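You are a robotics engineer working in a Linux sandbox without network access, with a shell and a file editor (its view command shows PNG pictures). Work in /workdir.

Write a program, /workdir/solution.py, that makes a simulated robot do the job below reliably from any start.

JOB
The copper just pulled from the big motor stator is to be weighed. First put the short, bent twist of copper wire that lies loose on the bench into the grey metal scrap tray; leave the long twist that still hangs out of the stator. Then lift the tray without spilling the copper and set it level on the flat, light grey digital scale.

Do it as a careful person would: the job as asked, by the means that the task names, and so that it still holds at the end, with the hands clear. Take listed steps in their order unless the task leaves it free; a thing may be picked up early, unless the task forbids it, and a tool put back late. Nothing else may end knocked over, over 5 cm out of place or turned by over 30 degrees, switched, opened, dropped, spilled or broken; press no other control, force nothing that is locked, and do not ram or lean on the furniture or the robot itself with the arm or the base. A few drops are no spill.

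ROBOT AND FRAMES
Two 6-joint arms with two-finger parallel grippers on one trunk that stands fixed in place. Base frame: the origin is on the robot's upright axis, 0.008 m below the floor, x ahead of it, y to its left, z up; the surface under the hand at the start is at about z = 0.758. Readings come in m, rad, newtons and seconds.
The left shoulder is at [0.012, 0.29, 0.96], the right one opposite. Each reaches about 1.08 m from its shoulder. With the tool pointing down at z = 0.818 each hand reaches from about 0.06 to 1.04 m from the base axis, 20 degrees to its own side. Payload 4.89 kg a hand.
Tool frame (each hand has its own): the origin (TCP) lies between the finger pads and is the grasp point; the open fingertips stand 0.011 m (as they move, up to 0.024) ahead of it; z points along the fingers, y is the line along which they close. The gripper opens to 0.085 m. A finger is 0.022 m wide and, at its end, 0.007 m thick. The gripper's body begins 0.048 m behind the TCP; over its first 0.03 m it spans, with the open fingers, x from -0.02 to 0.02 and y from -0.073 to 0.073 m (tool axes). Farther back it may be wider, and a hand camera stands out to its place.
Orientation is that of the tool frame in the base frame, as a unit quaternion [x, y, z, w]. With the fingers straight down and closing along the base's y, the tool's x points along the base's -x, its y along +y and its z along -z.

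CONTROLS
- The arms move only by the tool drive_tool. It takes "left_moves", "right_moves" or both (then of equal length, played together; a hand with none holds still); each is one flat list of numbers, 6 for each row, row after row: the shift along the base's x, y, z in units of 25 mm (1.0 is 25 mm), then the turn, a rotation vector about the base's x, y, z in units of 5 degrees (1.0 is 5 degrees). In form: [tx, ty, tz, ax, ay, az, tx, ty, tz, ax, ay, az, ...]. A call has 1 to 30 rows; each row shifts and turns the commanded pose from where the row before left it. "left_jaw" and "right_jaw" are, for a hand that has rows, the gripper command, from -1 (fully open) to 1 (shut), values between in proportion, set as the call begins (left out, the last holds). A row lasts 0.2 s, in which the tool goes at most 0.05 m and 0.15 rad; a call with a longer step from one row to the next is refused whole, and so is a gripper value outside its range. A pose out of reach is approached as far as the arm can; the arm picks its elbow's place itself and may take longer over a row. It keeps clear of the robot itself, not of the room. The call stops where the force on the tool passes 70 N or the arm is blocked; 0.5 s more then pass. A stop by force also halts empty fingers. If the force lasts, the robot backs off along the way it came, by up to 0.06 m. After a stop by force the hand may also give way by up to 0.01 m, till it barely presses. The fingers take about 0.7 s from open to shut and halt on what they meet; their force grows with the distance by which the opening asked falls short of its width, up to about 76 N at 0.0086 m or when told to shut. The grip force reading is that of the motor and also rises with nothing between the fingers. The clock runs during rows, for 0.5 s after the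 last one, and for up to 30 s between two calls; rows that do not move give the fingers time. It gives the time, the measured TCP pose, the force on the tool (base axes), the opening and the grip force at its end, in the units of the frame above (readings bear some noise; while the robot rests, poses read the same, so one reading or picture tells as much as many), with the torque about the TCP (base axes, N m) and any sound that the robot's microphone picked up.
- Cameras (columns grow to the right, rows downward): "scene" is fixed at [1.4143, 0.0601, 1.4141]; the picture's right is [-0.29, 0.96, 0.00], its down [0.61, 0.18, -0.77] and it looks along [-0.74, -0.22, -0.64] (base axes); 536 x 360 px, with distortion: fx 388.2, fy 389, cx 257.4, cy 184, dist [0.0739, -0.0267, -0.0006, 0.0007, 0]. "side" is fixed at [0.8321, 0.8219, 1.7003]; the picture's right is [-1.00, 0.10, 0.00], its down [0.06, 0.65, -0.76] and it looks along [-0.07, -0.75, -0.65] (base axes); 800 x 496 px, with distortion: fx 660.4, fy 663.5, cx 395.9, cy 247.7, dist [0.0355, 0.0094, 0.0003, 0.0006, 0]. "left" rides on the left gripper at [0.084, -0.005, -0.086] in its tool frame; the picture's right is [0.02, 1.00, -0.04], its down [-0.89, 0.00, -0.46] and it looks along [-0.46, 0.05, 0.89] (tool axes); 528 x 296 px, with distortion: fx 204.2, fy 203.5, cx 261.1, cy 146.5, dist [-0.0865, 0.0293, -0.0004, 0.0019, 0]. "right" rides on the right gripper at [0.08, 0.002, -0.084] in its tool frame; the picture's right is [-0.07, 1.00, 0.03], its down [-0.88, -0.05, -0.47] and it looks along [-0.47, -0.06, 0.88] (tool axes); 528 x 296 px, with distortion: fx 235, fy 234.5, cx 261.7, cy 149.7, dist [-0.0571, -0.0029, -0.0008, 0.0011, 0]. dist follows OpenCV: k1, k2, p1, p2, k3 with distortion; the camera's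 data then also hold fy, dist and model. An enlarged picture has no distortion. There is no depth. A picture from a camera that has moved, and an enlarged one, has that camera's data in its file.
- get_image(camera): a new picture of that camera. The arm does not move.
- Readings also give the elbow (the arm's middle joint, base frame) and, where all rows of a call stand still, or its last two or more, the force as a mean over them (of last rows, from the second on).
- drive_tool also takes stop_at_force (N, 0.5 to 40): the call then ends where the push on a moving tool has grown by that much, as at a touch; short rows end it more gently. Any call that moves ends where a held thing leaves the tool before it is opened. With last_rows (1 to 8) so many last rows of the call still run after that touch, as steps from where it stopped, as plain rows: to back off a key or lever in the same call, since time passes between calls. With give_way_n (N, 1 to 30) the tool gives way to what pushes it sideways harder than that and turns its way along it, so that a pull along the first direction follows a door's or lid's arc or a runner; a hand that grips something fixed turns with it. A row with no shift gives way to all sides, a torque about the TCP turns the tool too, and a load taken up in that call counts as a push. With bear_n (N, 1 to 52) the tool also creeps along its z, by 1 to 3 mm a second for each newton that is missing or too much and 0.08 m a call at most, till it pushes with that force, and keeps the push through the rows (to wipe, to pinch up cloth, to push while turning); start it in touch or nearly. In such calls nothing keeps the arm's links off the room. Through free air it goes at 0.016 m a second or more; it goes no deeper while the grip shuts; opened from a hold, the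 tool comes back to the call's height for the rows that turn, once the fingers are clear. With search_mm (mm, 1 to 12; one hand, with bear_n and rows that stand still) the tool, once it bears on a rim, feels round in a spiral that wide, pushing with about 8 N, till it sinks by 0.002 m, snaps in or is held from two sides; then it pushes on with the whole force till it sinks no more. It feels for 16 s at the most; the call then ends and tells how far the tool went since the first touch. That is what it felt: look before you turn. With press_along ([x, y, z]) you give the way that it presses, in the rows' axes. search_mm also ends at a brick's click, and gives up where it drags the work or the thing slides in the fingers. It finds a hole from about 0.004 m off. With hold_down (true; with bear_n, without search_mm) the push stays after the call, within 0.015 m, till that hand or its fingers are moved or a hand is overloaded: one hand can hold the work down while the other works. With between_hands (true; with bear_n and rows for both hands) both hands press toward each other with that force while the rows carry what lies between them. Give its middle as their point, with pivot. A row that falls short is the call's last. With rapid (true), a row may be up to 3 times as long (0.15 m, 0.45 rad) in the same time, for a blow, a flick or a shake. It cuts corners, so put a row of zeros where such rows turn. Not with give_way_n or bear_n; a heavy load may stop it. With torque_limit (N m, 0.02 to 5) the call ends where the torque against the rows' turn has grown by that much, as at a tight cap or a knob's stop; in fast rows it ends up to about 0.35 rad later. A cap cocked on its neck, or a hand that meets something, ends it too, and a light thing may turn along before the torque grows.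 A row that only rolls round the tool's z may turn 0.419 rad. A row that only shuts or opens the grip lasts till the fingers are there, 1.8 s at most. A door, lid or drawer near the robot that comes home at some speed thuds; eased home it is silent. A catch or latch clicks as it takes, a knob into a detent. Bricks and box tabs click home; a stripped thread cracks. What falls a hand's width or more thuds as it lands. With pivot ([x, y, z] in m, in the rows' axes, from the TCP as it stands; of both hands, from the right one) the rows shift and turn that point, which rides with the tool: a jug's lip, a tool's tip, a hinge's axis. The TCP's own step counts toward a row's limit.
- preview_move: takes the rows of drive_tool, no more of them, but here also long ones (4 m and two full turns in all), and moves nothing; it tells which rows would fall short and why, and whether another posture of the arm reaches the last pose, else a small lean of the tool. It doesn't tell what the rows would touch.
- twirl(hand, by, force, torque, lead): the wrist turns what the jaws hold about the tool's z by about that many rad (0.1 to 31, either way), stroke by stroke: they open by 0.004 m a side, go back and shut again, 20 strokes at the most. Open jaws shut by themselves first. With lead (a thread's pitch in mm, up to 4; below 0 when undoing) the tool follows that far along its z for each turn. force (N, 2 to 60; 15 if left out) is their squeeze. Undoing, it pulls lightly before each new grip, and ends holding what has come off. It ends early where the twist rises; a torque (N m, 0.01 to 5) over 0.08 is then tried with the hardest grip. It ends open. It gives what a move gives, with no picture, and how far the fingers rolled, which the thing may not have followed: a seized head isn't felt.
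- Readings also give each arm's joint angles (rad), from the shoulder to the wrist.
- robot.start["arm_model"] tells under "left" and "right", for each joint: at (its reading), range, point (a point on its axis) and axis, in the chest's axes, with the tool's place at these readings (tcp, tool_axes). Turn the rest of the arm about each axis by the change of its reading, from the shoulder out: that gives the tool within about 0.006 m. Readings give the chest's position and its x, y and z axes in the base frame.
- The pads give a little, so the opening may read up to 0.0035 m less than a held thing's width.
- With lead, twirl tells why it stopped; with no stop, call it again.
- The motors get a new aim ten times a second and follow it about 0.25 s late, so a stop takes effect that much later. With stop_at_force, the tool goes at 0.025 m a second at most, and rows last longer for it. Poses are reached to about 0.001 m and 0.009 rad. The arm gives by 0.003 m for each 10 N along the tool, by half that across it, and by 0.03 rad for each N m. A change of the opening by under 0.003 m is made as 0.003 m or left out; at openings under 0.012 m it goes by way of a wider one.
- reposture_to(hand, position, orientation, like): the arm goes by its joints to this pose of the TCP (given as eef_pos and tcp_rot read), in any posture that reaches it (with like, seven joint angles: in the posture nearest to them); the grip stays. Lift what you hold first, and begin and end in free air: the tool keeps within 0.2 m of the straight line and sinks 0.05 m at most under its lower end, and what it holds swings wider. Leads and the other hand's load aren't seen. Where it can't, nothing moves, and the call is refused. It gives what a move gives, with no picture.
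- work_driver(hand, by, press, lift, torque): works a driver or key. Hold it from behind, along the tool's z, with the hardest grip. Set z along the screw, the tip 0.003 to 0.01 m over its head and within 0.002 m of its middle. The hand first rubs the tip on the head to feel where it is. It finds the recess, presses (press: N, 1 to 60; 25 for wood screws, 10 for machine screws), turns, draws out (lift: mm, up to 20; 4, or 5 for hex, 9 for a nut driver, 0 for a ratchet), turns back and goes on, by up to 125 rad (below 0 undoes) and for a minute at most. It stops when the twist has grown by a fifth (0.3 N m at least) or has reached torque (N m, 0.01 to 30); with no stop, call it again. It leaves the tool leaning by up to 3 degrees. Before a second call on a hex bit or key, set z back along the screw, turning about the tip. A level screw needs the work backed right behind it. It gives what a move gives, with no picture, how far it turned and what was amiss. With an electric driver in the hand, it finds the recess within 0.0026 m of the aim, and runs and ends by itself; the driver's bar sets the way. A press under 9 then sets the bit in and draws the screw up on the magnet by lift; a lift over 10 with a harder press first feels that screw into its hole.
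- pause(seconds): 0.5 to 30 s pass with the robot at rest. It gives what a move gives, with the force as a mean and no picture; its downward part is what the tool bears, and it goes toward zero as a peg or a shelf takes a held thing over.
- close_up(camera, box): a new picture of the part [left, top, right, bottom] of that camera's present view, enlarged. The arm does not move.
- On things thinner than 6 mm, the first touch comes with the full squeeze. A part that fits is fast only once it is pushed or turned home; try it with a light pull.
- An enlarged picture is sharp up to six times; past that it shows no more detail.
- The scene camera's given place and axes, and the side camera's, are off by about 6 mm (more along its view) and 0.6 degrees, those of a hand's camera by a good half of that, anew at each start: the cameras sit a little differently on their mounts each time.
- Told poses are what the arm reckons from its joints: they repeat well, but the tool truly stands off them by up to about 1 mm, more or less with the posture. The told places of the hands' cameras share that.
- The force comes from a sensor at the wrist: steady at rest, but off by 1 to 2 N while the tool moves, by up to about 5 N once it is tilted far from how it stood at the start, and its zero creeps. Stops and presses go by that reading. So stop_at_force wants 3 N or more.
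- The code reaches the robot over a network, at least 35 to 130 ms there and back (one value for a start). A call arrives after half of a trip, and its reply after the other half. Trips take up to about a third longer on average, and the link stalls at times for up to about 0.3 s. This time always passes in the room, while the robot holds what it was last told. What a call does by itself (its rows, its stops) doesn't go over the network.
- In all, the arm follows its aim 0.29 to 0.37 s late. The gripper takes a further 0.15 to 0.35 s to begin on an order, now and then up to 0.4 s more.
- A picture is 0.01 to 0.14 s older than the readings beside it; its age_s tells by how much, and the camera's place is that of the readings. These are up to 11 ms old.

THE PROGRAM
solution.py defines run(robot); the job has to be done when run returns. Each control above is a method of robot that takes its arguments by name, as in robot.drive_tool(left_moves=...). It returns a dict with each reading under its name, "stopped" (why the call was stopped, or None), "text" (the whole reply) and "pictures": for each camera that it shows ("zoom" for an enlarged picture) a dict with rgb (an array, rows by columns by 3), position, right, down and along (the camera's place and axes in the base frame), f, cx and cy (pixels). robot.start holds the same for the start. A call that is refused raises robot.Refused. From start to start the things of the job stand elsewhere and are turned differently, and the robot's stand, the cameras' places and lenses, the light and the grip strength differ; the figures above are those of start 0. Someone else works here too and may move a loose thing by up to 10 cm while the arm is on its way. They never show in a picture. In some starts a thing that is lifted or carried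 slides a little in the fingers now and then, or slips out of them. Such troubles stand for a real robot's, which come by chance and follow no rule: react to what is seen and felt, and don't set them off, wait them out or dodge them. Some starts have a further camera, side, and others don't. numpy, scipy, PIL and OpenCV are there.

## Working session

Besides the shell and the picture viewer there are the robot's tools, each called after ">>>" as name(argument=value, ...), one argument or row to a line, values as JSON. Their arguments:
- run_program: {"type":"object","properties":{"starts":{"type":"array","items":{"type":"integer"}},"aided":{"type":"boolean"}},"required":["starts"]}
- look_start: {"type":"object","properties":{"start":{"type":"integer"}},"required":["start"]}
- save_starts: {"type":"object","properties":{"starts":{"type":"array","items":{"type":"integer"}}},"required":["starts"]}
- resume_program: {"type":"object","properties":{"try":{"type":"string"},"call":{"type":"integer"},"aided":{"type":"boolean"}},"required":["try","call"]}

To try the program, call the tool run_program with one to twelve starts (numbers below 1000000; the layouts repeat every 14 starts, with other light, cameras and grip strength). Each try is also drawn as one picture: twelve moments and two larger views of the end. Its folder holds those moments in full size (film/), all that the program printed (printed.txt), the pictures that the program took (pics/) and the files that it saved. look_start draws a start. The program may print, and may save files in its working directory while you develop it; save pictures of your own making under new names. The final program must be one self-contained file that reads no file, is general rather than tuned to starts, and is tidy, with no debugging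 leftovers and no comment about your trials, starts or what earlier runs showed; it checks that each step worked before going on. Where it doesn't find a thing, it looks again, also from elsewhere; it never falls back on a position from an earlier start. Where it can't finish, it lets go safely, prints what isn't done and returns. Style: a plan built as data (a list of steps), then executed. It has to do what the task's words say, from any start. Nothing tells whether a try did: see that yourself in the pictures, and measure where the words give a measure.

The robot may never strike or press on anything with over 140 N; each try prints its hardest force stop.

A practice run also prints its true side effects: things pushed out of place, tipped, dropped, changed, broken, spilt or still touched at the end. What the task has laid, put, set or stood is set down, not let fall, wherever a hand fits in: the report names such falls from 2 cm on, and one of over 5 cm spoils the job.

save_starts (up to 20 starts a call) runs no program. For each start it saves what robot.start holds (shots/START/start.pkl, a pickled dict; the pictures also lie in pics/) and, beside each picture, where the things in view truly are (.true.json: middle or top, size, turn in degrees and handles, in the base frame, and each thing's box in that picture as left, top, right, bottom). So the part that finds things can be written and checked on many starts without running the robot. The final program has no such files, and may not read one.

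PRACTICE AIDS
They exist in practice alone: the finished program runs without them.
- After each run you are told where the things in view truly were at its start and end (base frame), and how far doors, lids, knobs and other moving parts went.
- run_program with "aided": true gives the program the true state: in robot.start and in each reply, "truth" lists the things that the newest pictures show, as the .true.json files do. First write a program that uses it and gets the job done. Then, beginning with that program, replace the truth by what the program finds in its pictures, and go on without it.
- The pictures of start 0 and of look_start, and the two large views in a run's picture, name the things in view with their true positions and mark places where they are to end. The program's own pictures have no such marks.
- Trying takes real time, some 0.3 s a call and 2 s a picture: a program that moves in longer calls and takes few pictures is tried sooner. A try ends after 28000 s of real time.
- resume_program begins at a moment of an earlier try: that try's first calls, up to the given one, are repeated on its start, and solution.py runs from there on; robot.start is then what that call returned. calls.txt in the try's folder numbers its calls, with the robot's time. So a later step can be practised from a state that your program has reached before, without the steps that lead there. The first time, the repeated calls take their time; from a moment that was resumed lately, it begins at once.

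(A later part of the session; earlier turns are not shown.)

```bash
cd /workdir; mkdir -p dev; cat > dev/common.py <<'E'
import pickle,json,glob,numpy as np,cv2
def load(s):
    st=pickle.load(open(f'/workdir/shots/{s}/start.pkl','rb'))
    T={}
    for f in glob.glob(f'/workdir/shots/{s}/pics/*.true.json'):
        for t in json.load(open(f))['things']:
            n=t['name']+('#top' if 'top' in t else '')
            T[n]=t
    return st,T
def sheet(ims,cols,fn,scale=1):
    h=max(i.shape[0] for i in ims);w=max(i.shape[1] for i in ims)
    rows=(len(ims)+cols-1)//cols
    S=np.zeros((rows*h,cols*w,3),np.uint8)
    for k,i in enumerate(ims):
        if i.ndim==2:i=np.dstack([i]*3)
        S[k//cols*h:k//cols*h+i.shape[0],k%cols*w:k%cols*w+i.shape[1]]=i
    if scale!=1:S=cv2.resize(S,None,fx=scale,fy=scale,interpolation=cv2.INTER_AREA)
    cv2.imwrite(fn,S[...,::-1])
E
cd dev; python3 -c "
from common import *
A={c:[] for c in ['scene','side','right','left']}
for s in range(20):
    st,T=load(s)
    print('---',s,st['left_eef_pos'],st['right_eef_pos'],st['right_tcp_rot'],st['chest position'],{c:(p['rgb'].shape[:2],p['f']) for c,p in st['pictures'].items()},st['pictures']['scene']['position'])
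    for n in ['pulled copper coil','copper scrap tray','scrap scale','scrap scale pan#top','scrap scale tare button','steel bar','motor stator','flat screwdriver','half drawn copper coil']:
        t=T.get(n)
        if t: print('   ',n,{k:v for k,v in t.items() if k in('centre','top','size','yaw','corners','foot_top_z')})
    for c in A:
        if c in st['pictures']:
            i=st['pictures'][c]['rgb'].copy();cv2.putText(i,str(s),(5,25),0,1,(255,255,0),2);A[c].append(i)
sheet(A['scene'][:16],4,'scene.png');sheet(A['right'][:16],4,'right.png');sheet(A['side'][:15],3,'side.png',0.8)
"
```

```text
--- 0 [0.5522, 0.0967, 1.0622] [0.6561, -0.4251, 1.0892] [0.0, 1.0, 0.0, 0.0] [-0.0001, -0.0001, 0.9599] {'scene': ((360, 536), 388.2), 'right': ((296, 528), 235.0), 'left': ((296, 528), 204.2), 'side': ((496, 800), 660.4)} [1.4143 0.0601 1.4141]
    pulled copper coil {'centre': [0.865, -0.352, 0.766], 'corners': [[0.948, -0.332, 0.766], [0.948, -0.332, 0.766], [0.812, -0.343, 0.766], [0.82, -0.4, 0.766]]}
    copper scrap tray {'centre': [0.955, -0.086, 0.785], 'size': [0.343, 0.253, 0.055], 'yaw': -137.0, 'foot_top_z': [0.758, 0.813]}
    scrap scale {'centre': [0.572, -0.378, 0.767], 'size': [0.17, 0.22, 0.018], 'yaw': -46.0, 'foot_top_z': [0.758, 0.776]}
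    scrap scale pan#top {'top': [0.585, -0.365, 0.776], 'size': [0.146, 0.14], 'yaw': -46.0}
    scrap scale tare button {'centre': [0.549, -0.477, 0.777]}
    steel bar {'centre': [0.758, -0.395, 0.763], 'size': [0.18, 0.011, 0.01], 'yaw': -59.0, 'foot_top_z': [0.758, 0.768]}
    motor stator {'centre': [1.031, -0.526, 0.967], 'size': [0.453, 0.36, 0.417], 'yaw': -108.0, 'foot_top_z': [0.758, 1.175]}
    flat screwdriver {'centre': [0.591, -0.542, 0.77], 'size': [0.324, 0.03, 0.03], 'yaw': 16.0, 'foot_top_z': [0.748, 0.791]}
    half drawn copper coil {'centre': [0.819, -0.542, 0.793], 'corners': [[1.024, -0.552, 0.83], [1.024, -0.552, 0.83], [0.635, -0.621, 0.762], [0.635, -0.621, 0.762]]}
--- 1 [0.5603, 0.0249, 1.086] [0.6083, -0.4387, 1.123] [0.0, 1.0, 0.0, 0.0] [-0.0, -0.0001, 0.96] {'scene': ((360, 536), 348.1), 'right': ((296, 528), 234.6), 'left': ((296, 528), 182.6), 'side': ((496, 800), 573.0)} [0.9131 0.3745 1.5738]
    pulled copper coil {'centre': [0.837, -0.395, 0.763], 'corners': [[0.92, -0.377, 0.763], [0.92, -0.377, 0.763], [0.784, -0.384, 0.763], [0.791, -0.441, 0.763]]}
    copper scrap tray {'centre': [0.934, -0.131, 0.782], 'size': [0.343, 0.253, 0.055], 'yaw': -139.0, 'foot_top_z': [0.754, 0.809]}
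    scrap scale {'centre': [0.553, -0.429, 0.763], 'size': [0.17, 0.22, 0.018], 'yaw': -60.0, 'foot_top_z': [0.754, 0.772]}
    scrap scale pan#top {'top': [0.569, -0.42, 0.772], 'size': [0.146, 0.14], 'yaw': -60.0}
    scrap scale tare button {'centre': [0.506, -0.519, 0.773]}
    steel bar {'centre': [0.728, -0.434, 0.76], 'size': [0.18, 0.011, 0.01], 'yaw': -61.0, 'foot_top_z': [0.754, 0.765]}
    motor stator {'centre': [0.998, -0.573, 0.963], 'size': [0.453, 0.36, 0.417], 'yaw': -109.0, 'foot_top_z': [0.754, 1.172]}
    flat screwdriver {'centre': [0.558, -0.577, 0.766], 'size': [0.324, 0.03, 0.03], 'yaw': 15.0, 'foot_top_z': [0.745, 0.787]}
    half drawn copper coil {'centre': [0.786, -0.583, 0.79], 'corners': [[0.991, -0.598, 0.826], [0.991, -0.598, 0.826], [0.6, -0.658, 0.759], [0.6, -0.658, 0.759]]}
--- 2 [0.5562, 0.0692, 1.1081] [0.499, -0.5093, 1.0231] [-0.001, 1.0, 0.0, 0.0] [0.0, -0.0, 0.9599] {'scene': ((360, 536), 392.4), 'right': ((296, 528), 244.6), 'left': ((296, 528), 245.9), 'side': ((496, 800), 567.3)} [ 1.4117 -0.0086  1.3983]
    pulled copper coil {'centre': [0.856, -0.408, 0.751], 'corners': [[0.94, -0.389, 0.751], [0.94, -0.389, 0.751], [0.803, -0.399, 0.751], [0.811, -0.456, 0.751]]}
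    copper scrap tray {'centre': [0.948, -0.143, 0.77], 'size': [0.343, 0.253, 0.055], 'yaw': -138.0, 'foot_top_z': [0.743, 0.798]}
    scrap scale {'centre': [0.57, -0.444, 0.752], 'size': [0.17, 0.22, 0.018], 'yaw': -51.0, 'foot_top_z': [0.743, 0.761]}
    scrap scale pan#top {'top': [0.584, -0.433, 0.761], 'size': [0.146, 0.14], 'yaw': -51.0}
    scrap scale tare button {'centre': [0.537, -0.541, 0.762]}
    steel bar {'centre': [0.749, -0.45, 0.748], 'size': [0.18, 0.011, 0.01], 'yaw': -60.0, 'foot_top_z': [0.743, 0.753]}
    flat screwdriver {'centre': [0.581, -0.596, 0.755], 'size': [0.324, 0.03, 0.03], 'yaw': 16.0, 'foot_top_z': [0.733, 0.776]}
--- 3 [0.5597, -0.0345, 1.0784] [0.4445, -0.5358, 1.1035] [0.001, 1.0, 0.001, 0.0] [-0.0, -0.0002, 0.9602] {'scene': ((360, 536), 362.7), 'right': ((296, 528), 208.3), 'left': ((296, 528), 235.6), 'side': ((496, 800), 660.4)} [ 1.0898 -0.8033  1.5932]
    pulled copper coil {'centre': [0.444, -0.881, 0.76], 'corners': [[0.519, -0.923, 0.76], [0.519, -0.923, 0.76], [0.411, -0.839, 0.76], [0.379, -0.886, 0.76]]}
    copper scrap tray {'centre': [0.69, -0.746, 0.779], 'size': [0.343, 0.253, 0.055], 'yaw': -180.0, 'foot_top_z': [0.751, 0.806]}
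    scrap scale pan#top {'top': [0.208, -0.718, 0.769], 'size': [0.146, 0.14], 'yaw': -104.0}
--- 4 [0.5385, 0.1541, 1.1113] [0.514, -0.2235, 1.0346] [0.0, 1.0, 0.0, 0.0] [-0.0001, -0.0001, 0.9599] {'scene': ((360, 536), 396.1), 'right': ((296, 528), 196.9), 'left': ((296, 528), 218.8), 'side': ((496, 800), 687.2)} [0.8306 0.6521 1.4971]
    pulled copper coil {'centre': [0.913, -0.199, 0.753], 'corners': [[0.993, -0.169, 0.753], [0.993, -0.169, 0.753], [0.859, -0.197, 0.753], [0.874, -0.252, 0.753]]}
    copper scrap tray {'centre': [0.969, 0.076, 0.772], 'size': [0.343, 0.253, 0.055], 'yaw': -130.0, 'foot_top_z': [0.745, 0.8]}
    scrap scale {'centre': [0.635, -0.279, 0.754], 'size': [0.17, 0.22, 0.018], 'yaw': -46.0, 'foot_top_z': [0.745, 0.763]}
    scrap scale pan#top {'top': [0.648, -0.266, 0.763], 'size': [0.146, 0.14], 'yaw': -46.0}
    scrap scale tare button {'centre': [0.612, -0.378, 0.764]}
    steel bar {'centre': [0.811, -0.254, 0.75], 'size': [0.18, 0.011, 0.01], 'yaw': -52.0, 'foot_top_z': [0.745, 0.755]}
    flat screwdriver {'centre': [0.664, -0.421, 0.757], 'size': [0.324, 0.03, 0.03], 'yaw': 24.0, 'foot_top_z': [0.735, 0.778]}
--- 5 [0.5501, 0.1057, 1.0391] [0.501, -0.4703, 1.0398] [0.0, 1.0, 0.0, 0.0] [0.0001, -0.0002, 0.96] {'scene': ((360, 536), 363.5), 'right': ((296, 528), 247.5), 'left': ((296, 528), 237.5), 'side': ((496, 800), 602.0)} [0.9185 0.3421 1.6495]
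    pulled copper coil {'centre': [0.896, -0.39, 0.757], 'corners': [[0.98, -0.376, 0.757], [0.98, -0.376, 0.757], [0.844, -0.377, 0.757], [0.848, -0.434, 0.757]]}
    copper scrap tray {'centre': [1.004, -0.131, 0.776], 'size': [0.343, 0.253, 0.055], 'yaw': -141.0, 'foot_top_z': [0.748, 0.803]}
    scrap scale {'centre': [0.601, -0.403, 0.757], 'size': [0.17, 0.22, 0.018], 'yaw': -54.0, 'foot_top_z': [0.748, 0.766]}
    scrap scale pan#top {'top': [0.616, -0.393, 0.766], 'size': [0.146, 0.14], 'yaw': -54.0}
    scrap scale tare button {'centre': [0.564, -0.498, 0.768]}
    flat screwdriver {'centre': [0.609, -0.56, 0.76], 'size': [0.324, 0.03, 0.03], 'yaw': 13.0, 'foot_top_z': [0.739, 0.781]}
--- 6 [0.5271, 0.5633, 1.0851] [0.4744, 0.0006, 1.1168] [0.0, 1.0, 0.0, 0.0] [0.0002, -0.0002, 0.9598] {'scene': ((360, 536), 399.9), 'right': ((296, 528), 204.1), 'left': ((296, 528), 210.1), 'side': ((496, 800), 608.8)} [ 0.9707 -0.1213  1.6553]
    pulled copper coil {'centre': [0.904, 0.363, 0.753], 'corners': [[0.947, 0.437, 0.753], [0.947, 0.437, 0.753], [0.862, 0.331, 0.753], [0.908, 0.298, 0.753]]}
    copper scrap tray {'centre': [0.773, 0.612, 0.772], 'size': [0.343, 0.253, 0.055], 'yaw': -91.0, 'foot_top_z': [0.744, 0.799]}
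    scrap scale pan#top {'top': [0.722, 0.146, 0.762], 'size': [0.146, 0.14], 'yaw': -2.0}
--- 7 [0.5513, 0.1006, 1.0352] [0.5364, -0.3823, 1.0519] [-0.001, 1.0, 0.0, 0.0] [0.0, -0.0, 0.9601] {'scene': ((360, 536), 383.6), 'right': ((296, 528), 213.4), 'left': ((296, 528), 201.4), 'side': ((496, 800), 660.4)} [1.047  0.5302 1.4186]
    pulled copper coil {'centre': [0.892, -0.339, 0.768], 'corners': [[0.974, -0.314, 0.768], [0.974, -0.314, 0.768], [0.839, -0.333, 0.768], [0.85, -0.389, 0.768]]}
    copper scrap tray {'centre': [0.966, -0.068, 0.787], 'size': [0.343, 0.253, 0.055], 'yaw': -134.0, 'foot_top_z': [0.759, 0.814]}
    scrap scale {'centre': [0.592, -0.401, 0.768], 'size': [0.17, 0.22, 0.018], 'yaw': -45.0, 'foot_top_z': [0.759, 0.777]}
    scrap scale pan#top {'top': [0.604, -0.388, 0.777], 'size': [0.146, 0.14], 'yaw': -45.0}
    scrap scale tare button {'centre': [0.569, -0.5, 0.778]}
    steel bar {'centre': [0.787, -0.387, 0.764], 'size': [0.18, 0.011, 0.01], 'yaw': -56.0, 'foot_top_z': [0.759, 0.77]}
    flat screwdriver {'centre': [0.63, -0.544, 0.771], 'size': [0.324, 0.03, 0.03], 'yaw': 20.0, 'foot_top_z': [0.749, 0.792]}
    half drawn copper coil {'centre': [0.857, -0.531, 0.795], 'corners': [[1.063, -0.529, 0.831], [1.063, -0.529, 0.831], [0.678, -0.621, 0.763], [0.678, -0.621, 0.763]]}
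--- 8 [0.5555, 0.0745, 1.0868] [0.5125, -0.4266, 1.1138] [0.0, 1.0, 0.001, 0.001] [0.0001, 0.0001, 0.96] {'scene': ((360, 536), 332.9), 'right': ((296, 528), 191.0), 'left': ((296, 528), 199.0), 'side': ((496, 800), 516.3)} [1.1344 0.2617 1.5479]
    pulled copper coil {'centre': [0.87, -0.448, 0.75], 'corners': [[0.954, -0.431, 0.75], [0.954, -0.431, 0.75], [0.817, -0.438, 0.75], [0.824, -0.495, 0.75]]}
    copper scrap tray {'centre': [0.967, -0.185, 0.769], 'size': [0.343, 0.253, 0.055], 'yaw': -138.0, 'foot_top_z': [0.742, 0.797]}
    scrap scale {'centre': [0.581, -0.473, 0.751], 'size': [0.17, 0.22, 0.018], 'yaw': -41.0, 'foot_top_z': [0.742, 0.76]}
    scrap scale pan#top {'top': [0.593, -0.459, 0.76], 'size': [0.146, 0.14], 'yaw': -41.0}
    scrap scale tare button {'centre': [0.565, -0.574, 0.761]}
    steel bar {'centre': [0.762, -0.488, 0.747], 'size': [0.18, 0.011, 0.01], 'yaw': -60.0, 'foot_top_z': [0.742, 0.752]}
    flat screwdriver {'centre': [0.592, -0.632, 0.753], 'size': [0.324, 0.03, 0.03], 'yaw': 15.0, 'foot_top_z': [0.732, 0.775]}
--- 9 [0.4391, 0.6518, 1.0709] [0.5571, 0.0595, 1.0491] [0.0, 1.0, 0.0, 0.0] [0.0001, -0.0001, 0.9601] {'scene': ((360, 536), 477.5), 'right': ((296, 528), 233.8), 'left': ((296, 528), 228.7), 'side': ((496, 800), 680.4)} [ 1.0587 -0.1268  1.9573]
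    pulled copper coil {'centre': [0.844, 0.47, 0.767], 'corners': [[0.883, 0.546, 0.767], [0.883, 0.546, 0.767], [0.803, 0.435, 0.767], [0.852, 0.405, 0.767]]}
    copper scrap tray {'centre': [0.699, 0.71, 0.786], 'size': [0.343, 0.253, 0.055], 'yaw': -87.0, 'foot_top_z': [0.758, 0.813]}
    scrap scale {'centre': [0.678, 0.226, 0.767], 'size': [0.17, 0.22, 0.018], 'yaw': 8.0, 'foot_top_z': [0.758, 0.776]}
    scrap scale pan#top {'top': [0.675, 0.244, 0.776], 'size': [0.146, 0.14], 'yaw': 8.0}
    scrap scale tare button {'centre': [0.745, 0.149, 0.777]}
    flat screwdriver {'centre': [0.812, 0.138, 0.77], 'size': [0.324, 0.03, 0.03], 'yaw': 66.0, 'foot_top_z': [0.748, 0.791]}
--- 10 [0.422, 0.648, 1.0724] [0.3829, 0.0609, 1.1107] [-0.001, 1.0, 0.0, 0.0] [-0.0001, 0.0, 0.9599] {'scene': ((360, 536), 385.6), 'right': ((296, 528), 231.0), 'left': ((296, 528), 237.9), 'side': ((496, 800), 694.1)} [-0.3195  1.3545  1.9979]
    pulled copper coil {'centre': [0.388, 0.888, 0.752], 'corners': [[0.369, 0.972, 0.752], [0.369, 0.972, 0.752], [0.379, 0.835, 0.752], [0.436, 0.843, 0.752]]}
    copper scrap tray {'centre': [0.123, 0.979, 0.771], 'size': [0.343, 0.253, 0.055], 'yaw': -47.0, 'foot_top_z': [0.743, 0.798]}
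    scrap scale {'centre': [0.42, 0.604, 0.752], 'size': [0.17, 0.22, 0.018], 'yaw': 30.0, 'foot_top_z': [0.743, 0.761]}
    scrap scale pan#top {'top': [0.411, 0.62, 0.761], 'size': [0.146, 0.14], 'yaw': 30.0}
    scrap scale tare button {'centre': [0.51, 0.558, 0.762]}
    steel bar {'centre': [0.43, 0.781, 0.749], 'size': [0.18, 0.011, 0.01], 'yaw': 31.0, 'foot_top_z': [0.743, 0.754]}
    motor stator {'centre': [0.563, 1.053, 0.952], 'size': [0.453, 0.36, 0.417], 'yaw': -18.0, 'foot_top_z': [0.743, 1.16]}
    flat screwdriver {'centre': [0.577, 0.614, 0.755], 'size': [0.324, 0.03, 0.03], 'yaw': 106.0, 'foot_top_z': [0.734, 0.776]}
    half drawn copper coil {'centre': [0.578, 0.842, 0.779], 'corners': [[0.589, 1.047, 0.815], [0.589, 1.047, 0.815], [0.657, 0.657, 0.748], [0.657, 0.657, 0.748]]}
--- 11 [0.6274, 0.111, 1.047] [0.5887, -0.4302, 1.0711] [0.0, 1.0, 0.0, 0.0] [-0.0001, 0.0, 0.96] {'scene': ((360, 536), 373.7), 'right': ((296, 528), 239.6), 'left': ((296, 528), 207.8), 'side': ((496, 800), 673.6)} [0.959  0.6784 1.3662]
    pulled copper coil {'centre': [0.955, -0.245, 0.755], 'corners': [[1.036, -0.216, 0.755], [1.036, -0.216, 0.755], [0.902, -0.242, 0.755], [0.916, -0.297, 0.755]]}
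    copper scrap tray {'centre': [1.016, 0.029, 0.774], 'size': [0.343, 0.253, 0.055], 'yaw': -131.0, 'foot_top_z': [0.746, 0.801]}
    scrap scale {'centre': [0.676, -0.321, 0.755], 'size': [0.17, 0.22, 0.018], 'yaw': -57.0, 'foot_top_z': [0.746, 0.764]}
    scrap scale pan#top {'top': [0.691, -0.311, 0.764], 'size': [0.146, 0.14], 'yaw': -57.0}
    scrap scale tare button {'centre': [0.634, -0.414, 0.765]}
    flat screwdriver {'centre': [0.704, -0.464, 0.758], 'size': [0.324, 0.03, 0.03], 'yaw': 23.0, 'foot_top_z': [0.737, 0.779]}
--- 12 [0.541, 0.1465, 1.1149] [0.6625, -0.4609, 1.0557] [0.0, 1.0, 0.001, -0.001] [-0.0002, -0.0001, 0.9601] {'scene': ((360, 536), 373.4), 'right': ((296, 528), 201.0), 'left': ((296, 528), 234.6), 'side': ((496, 800), 535.6)} [1.341  0.357  1.4096]
    pulled copper coil {'centre': [0.919, -0.257, 0.767], 'corners': [[0.999, -0.226, 0.767], [0.999, -0.226, 0.767], [0.866, -0.256, 0.767], [0.881, -0.311, 0.767]]}
    copper scrap tray {'centre': [0.971, 0.018, 0.786], 'size': [0.343, 0.253, 0.055], 'yaw': -129.0, 'foot_top_z': [0.758, 0.813]}
    scrap scale {'centre': [0.632, -0.329, 0.767], 'size': [0.17, 0.22, 0.018], 'yaw': -34.0, 'foot_top_z': [0.758, 0.776]}
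    scrap scale pan#top {'top': [0.642, -0.314, 0.776], 'size': [0.146, 0.14], 'yaw': -34.0}
    scrap scale tare button {'centre': [0.63, -0.431, 0.777]}
    steel bar {'centre': [0.819, -0.315, 0.763], 'size': [0.18, 0.011, 0.01], 'yaw': -51.0, 'foot_top_z': [0.758, 0.769]}
    flat screwdriver {'centre': [0.674, -0.484, 0.77], 'size': [0.324, 0.03, 0.03], 'yaw': 25.0, 'foot_top_z': [0.748, 0.791]}
    half drawn copper coil {'centre': [0.9, -0.452, 0.794], 'corners': [[1.105, -0.433, 0.83], [1.105, -0.433, 0.83], [0.729, -0.556, 0.762], [0.729, -0.556, 0.762]]}
--- 13 [0.552, 0.5901, 1.0536] [0.5603, 0.0183, 1.0833] [-0.001, 1.0, 0.0, 0.001] [0.0, 0.0001, 0.9599] {'scene': ((360, 536), 388.4), 'right': ((296, 528), 216.7), 'left': ((296, 528), 242.8), 'side': ((496, 800), 663.0)} [ 0.8974 -0.2574  1.4611]
    pulled copper coil {'centre': [0.853, 0.457, 0.749], 'corners': [[0.893, 0.532, 0.749], [0.893, 0.532, 0.749], [0.811, 0.423, 0.749], [0.859, 0.391, 0.749]]}
    copper scrap tray {'centre': [0.714, 0.701, 0.768], 'size': [0.343, 0.253, 0.055], 'yaw': -89.0, 'foot_top_z': [0.741, 0.796]}
    scrap scale {'centre': [0.69, 0.222, 0.75], 'size': [0.17, 0.22, 0.018], 'yaw': -9.0, 'foot_top_z': [0.741, 0.759]}
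    scrap scale pan#top {'top': [0.693, 0.239, 0.759], 'size': [0.146, 0.14], 'yaw': -9.0}
    scrap scale tare button {'centre': [0.731, 0.128, 0.76]}
    flat screwdriver {'centre': [0.813, 0.126, 0.752], 'size': [0.324, 0.03, 0.03], 'yaw': 65.0, 'foot_top_z': [0.731, 0.774]}
--- 14 [0.5508, 0.1049, 1.0278] [0.6239, -0.5018, 1.0535] [0.0, 1.0, 0.0, 0.0] [0.0, 0.0, 0.9599] {'scene': ((360, 536), 356.5), 'right': ((296, 528), 240.1), 'left': ((296, 528), 210.1), 'side': ((496, 800), 701.0)} [1.2849 0.2516 1.4721]
    pulled copper coil {'centre': [0.865, -0.352, 0.766], 'corners': [[0.948, -0.332, 0.766], [0.948, -0.332, 0.766], [0.812, -0.343, 0.766], [0.82, -0.4, 0.766]]}
    copper scrap tray {'centre': [0.955, -0.086, 0.785], 'size': [0.343, 0.253, 0.055], 'yaw': -137.0, 'foot_top_z': [0.758, 0.813]}
    scrap scale {'centre': [0.572, -0.378, 0.767], 'size': [0.17, 0.22, 0.018], 'yaw': -46.0, 'foot_top_z': [0.758, 0.776]}
    scrap scale pan#top {'top': [0.585, -0.365, 0.776], 'size': [0.146, 0.14], 'yaw': -46.0}
    scrap scale tare button {'centre': [0.549, -0.477, 0.777]}
    steel bar {'centre': [0.758, -0.395, 0.763], 'size': [0.18, 0.011, 0.01], 'yaw': -59.0, 'foot_top_z': [0.758, 0.768]}
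    flat screwdriver {'centre': [0.591, -0.542, 0.77], 'size': [0.324, 0.03, 0.03], 'yaw': 16.0, 'foot_top_z': [0.748, 0.791]}
    half drawn copper coil {'centre': [0.819, -0.542, 0.793], 'corners': [[1.024, -0.552, 0.83], [1.024, -0.552, 0.83], [0.635, -0.621, 0.762], [0.635, -0.621, 0.762]]}
--- 15 [0.5512, 0.1013, 1.1058] [0.6038, -0.5221, 1.0784] [-0.001, 1.0, -0.001, 0.0] [-0.0001, 0.0002, 0.9598] {'scene': ((360, 536), 347.8), 'right': ((296, 528), 219.1), 'left': ((296, 528), 216.2), 'side': ((496, 800), 687.2)} [1.2507 0.1822 1.5214]
    pulled copper coil {'centre': [0.837, -0.394, 0.763], 'corners': [[0.921, -0.376, 0.763], [0.921, -0.376, 0.763], [0.784, -0.384, 0.763], [0.791, -0.441, 0.763]]}
    copper scrap tray {'centre': [0.934, -0.131, 0.782], 'size': [0.343, 0.253, 0.055], 'yaw': -138.0, 'foot_top_z': [0.754, 0.809]}
    scrap scale {'centre': [0.553, -0.428, 0.763], 'size': [0.17, 0.22, 0.018], 'yaw': -60.0, 'foot_top_z': [0.754, 0.772]}
    scrap scale pan#top {'top': [0.569, -0.419, 0.772], 'size': [0.146, 0.14], 'yaw': -60.0}
    scrap scale tare button {'centre': [0.506, -0.519, 0.773]}
    steel bar {'centre': [0.729, -0.434, 0.76], 'size': [0.18, 0.011, 0.01], 'yaw': -60.0, 'foot_top_z': [0.754, 0.765]}
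    flat screwdriver {'centre': [0.558, -0.577, 0.766], 'size': [0.324, 0.03, 0.03], 'yaw': 15.0, 'foot_top_z': [0.745, 0.787]}
    half drawn copper coil {'centre': [0.786, -0.582, 0.79], 'corners': [[0.991, -0.598, 0.826], [0.991, -0.598, 0.826], [0.6, -0.657, 0.759], [0.6, -0.657, 0.759]]}
--- 16 [0.5567, 0.0669, 1.0953] [0.56, -0.5775, 1.0381] [0.002, 1.0, 0.001, 0.0] [-0.0001, 0.0, 0.96] {'scene': ((360, 536), 357.4), 'right': ((296, 528), 206.5), 'left': ((296, 528), 230.4), 'side': ((496, 800), 660.8)} [0.8596 0.338  1.6322]
    pulled copper coil {'centre': [0.856, -0.408, 0.751], 'corners': [[0.94, -0.389, 0.751], [0.94, -0.389, 0.751], [0.803, -0.399, 0.751], [0.811, -0.456, 0.751]]}
    copper scrap tray {'centre': [0.948, -0.143, 0.77], 'size': [0.343, 0.253, 0.055], 'yaw': -138.0, 'foot_top_z': [0.743, 0.798]}
    scrap scale {'centre': [0.57, -0.444, 0.752], 'size': [0.17, 0.22, 0.018], 'yaw': -51.0, 'foot_top_z': [0.743, 0.761]}
    scrap scale pan#top {'top': [0.584, -0.433, 0.761], 'size': [0.146, 0.14], 'yaw': -51.0}
    scrap scale tare button {'centre': [0.537, -0.541, 0.762]}
    flat screwdriver {'centre': [0.581, -0.596, 0.755], 'size': [0.324, 0.03, 0.03], 'yaw': 16.0, 'foot_top_z': [0.733, 0.776]}
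    half drawn copper coil {'centre': [0.809, -0.598, 0.778], 'corners': [[1.014, -0.609, 0.815], [1.014, -0.609, 0.815], [0.624, -0.676, 0.747], [0.624, -0.676, 0.747]]}
--- 17 [0.3828, -0.0655, 1.0811] [0.4894, -0.633, 1.0669] [0.004, 1.0, -0.001, -0.001] [-0.0002, -0.0, 0.9599] {'scene': ((360, 536), 482.3), 'right': ((296, 528), 191.3), 'left': ((296, 528), 205.8), 'side': ((496, 800), 491.7)} [0.8271 0.0938 1.6232]
    pulled copper coil {'centre': [0.444, -0.882, 0.76], 'corners': [[0.519, -0.923, 0.76], [0.519, -0.923, 0.76], [0.411, -0.839, 0.76], [0.379, -0.886, 0.76]]}
    copper scrap tray {'centre': [0.69, -0.746, 0.779], 'size': [0.343, 0.253, 0.055], 'yaw': -180.0, 'foot_top_z': [0.751, 0.806]}
    scrap scale {'centre': [0.19, -0.713, 0.76], 'size': [0.17, 0.22, 0.018], 'yaw': -104.0, 'foot_top_z': [0.751, 0.769]}
    scrap scale pan#top {'top': [0.208, -0.718, 0.769], 'size': [0.146, 0.14], 'yaw': -104.0}
    steel bar {'centre': [0.336, -0.84, 0.756], 'size': [0.18, 0.011, 0.01], 'yaw': -102.0, 'foot_top_z': [0.751, 0.762]}
--- 18 [0.6383, 0.2338, 1.0127] [0.57, -0.2457, 1.0283] [0.0, 1.0, 0.0, 0.0] [0.0, -0.0001, 0.9602] {'scene': ((360, 536), 364.2), 'right': ((296, 528), 214.9), 'left': ((296, 528), 239.9), 'side': ((496, 800), 579.5)} [0.9314 0.583  1.5413]
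    pulled copper coil {'centre': [0.913, -0.199, 0.753], 'corners': [[0.993, -0.169, 0.753], [0.993, -0.169, 0.753], [0.859, -0.197, 0.753], [0.874, -0.252, 0.753]]}
    copper scrap tray {'centre': [0.969, 0.076, 0.772], 'size': [0.343, 0.253, 0.055], 'yaw': -130.0, 'foot_top_z': [0.745, 0.8]}
    scrap scale {'centre': [0.635, -0.279, 0.754], 'size': [0.17, 0.22, 0.018], 'yaw': -46.0, 'foot_top_z': [0.745, 0.763]}
    scrap scale pan#top {'top': [0.648, -0.266, 0.763], 'size': [0.146, 0.14], 'yaw': -46.0}
    scrap scale tare button {'centre': [0.612, -0.378, 0.764]}
    steel bar {'centre': [0.811, -0.254, 0.75], 'size': [0.18, 0.011, 0.01], 'yaw': -52.0, 'foot_top_z': [0.745, 0.755]}
    flat screwdriver {'centre': [0.664, -0.421, 0.757], 'size': [0.324, 0.03, 0.03], 'yaw': 24.0, 'foot_top_z': [0.735, 0.778]}
    half drawn copper coil {'centre': [0.89, -0.393, 0.78], 'corners': [[1.095, -0.377, 0.817], [1.095, -0.377, 0.817], [0.717, -0.494, 0.749], [0.717, -0.494, 0.749]]}
--- 19 [0.554, 0.083, 1.0521] [0.5264, -0.4782, 1.1163] [0.0, 1.0, 0.0, 0.0] [0.0001, 0.0, 0.9601] {'scene': ((360, 536), 357.3), 'right': ((296, 528), 234.5), 'left': ((296, 528), 245.3), 'side': ((496, 800), 466.9)} [ 0.4353 -0.839   1.3811]
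    pulled copper coil {'centre': [0.896, -0.39, 0.757], 'corners': [[0.98, -0.376, 0.757], [0.98, -0.376, 0.757], [0.844, -0.378, 0.757], [0.848, -0.434, 0.757]]}
    copper scrap tray {'centre': [1.004, -0.131, 0.776], 'size': [0.343, 0.253, 0.055], 'yaw': -141.0, 'foot_top_z': [0.748, 0.803]}
    scrap scale {'centre': [0.601, -0.404, 0.757], 'size': [0.17, 0.22, 0.018], 'yaw': -54.0, 'foot_top_z': [0.748, 0.766]}
    scrap scale pan#top {'top': [0.616, -0.393, 0.766], 'size': [0.146, 0.14], 'yaw': -54.0}
    scrap scale tare button {'centre': [0.564, -0.499, 0.768]}
    flat screwdriver {'centre': [0.609, -0.561, 0.76], 'size': [0.324, 0.03, 0.03], 'yaw': 13.0, 'foot_top_z': [0.739, 0.781]}
```

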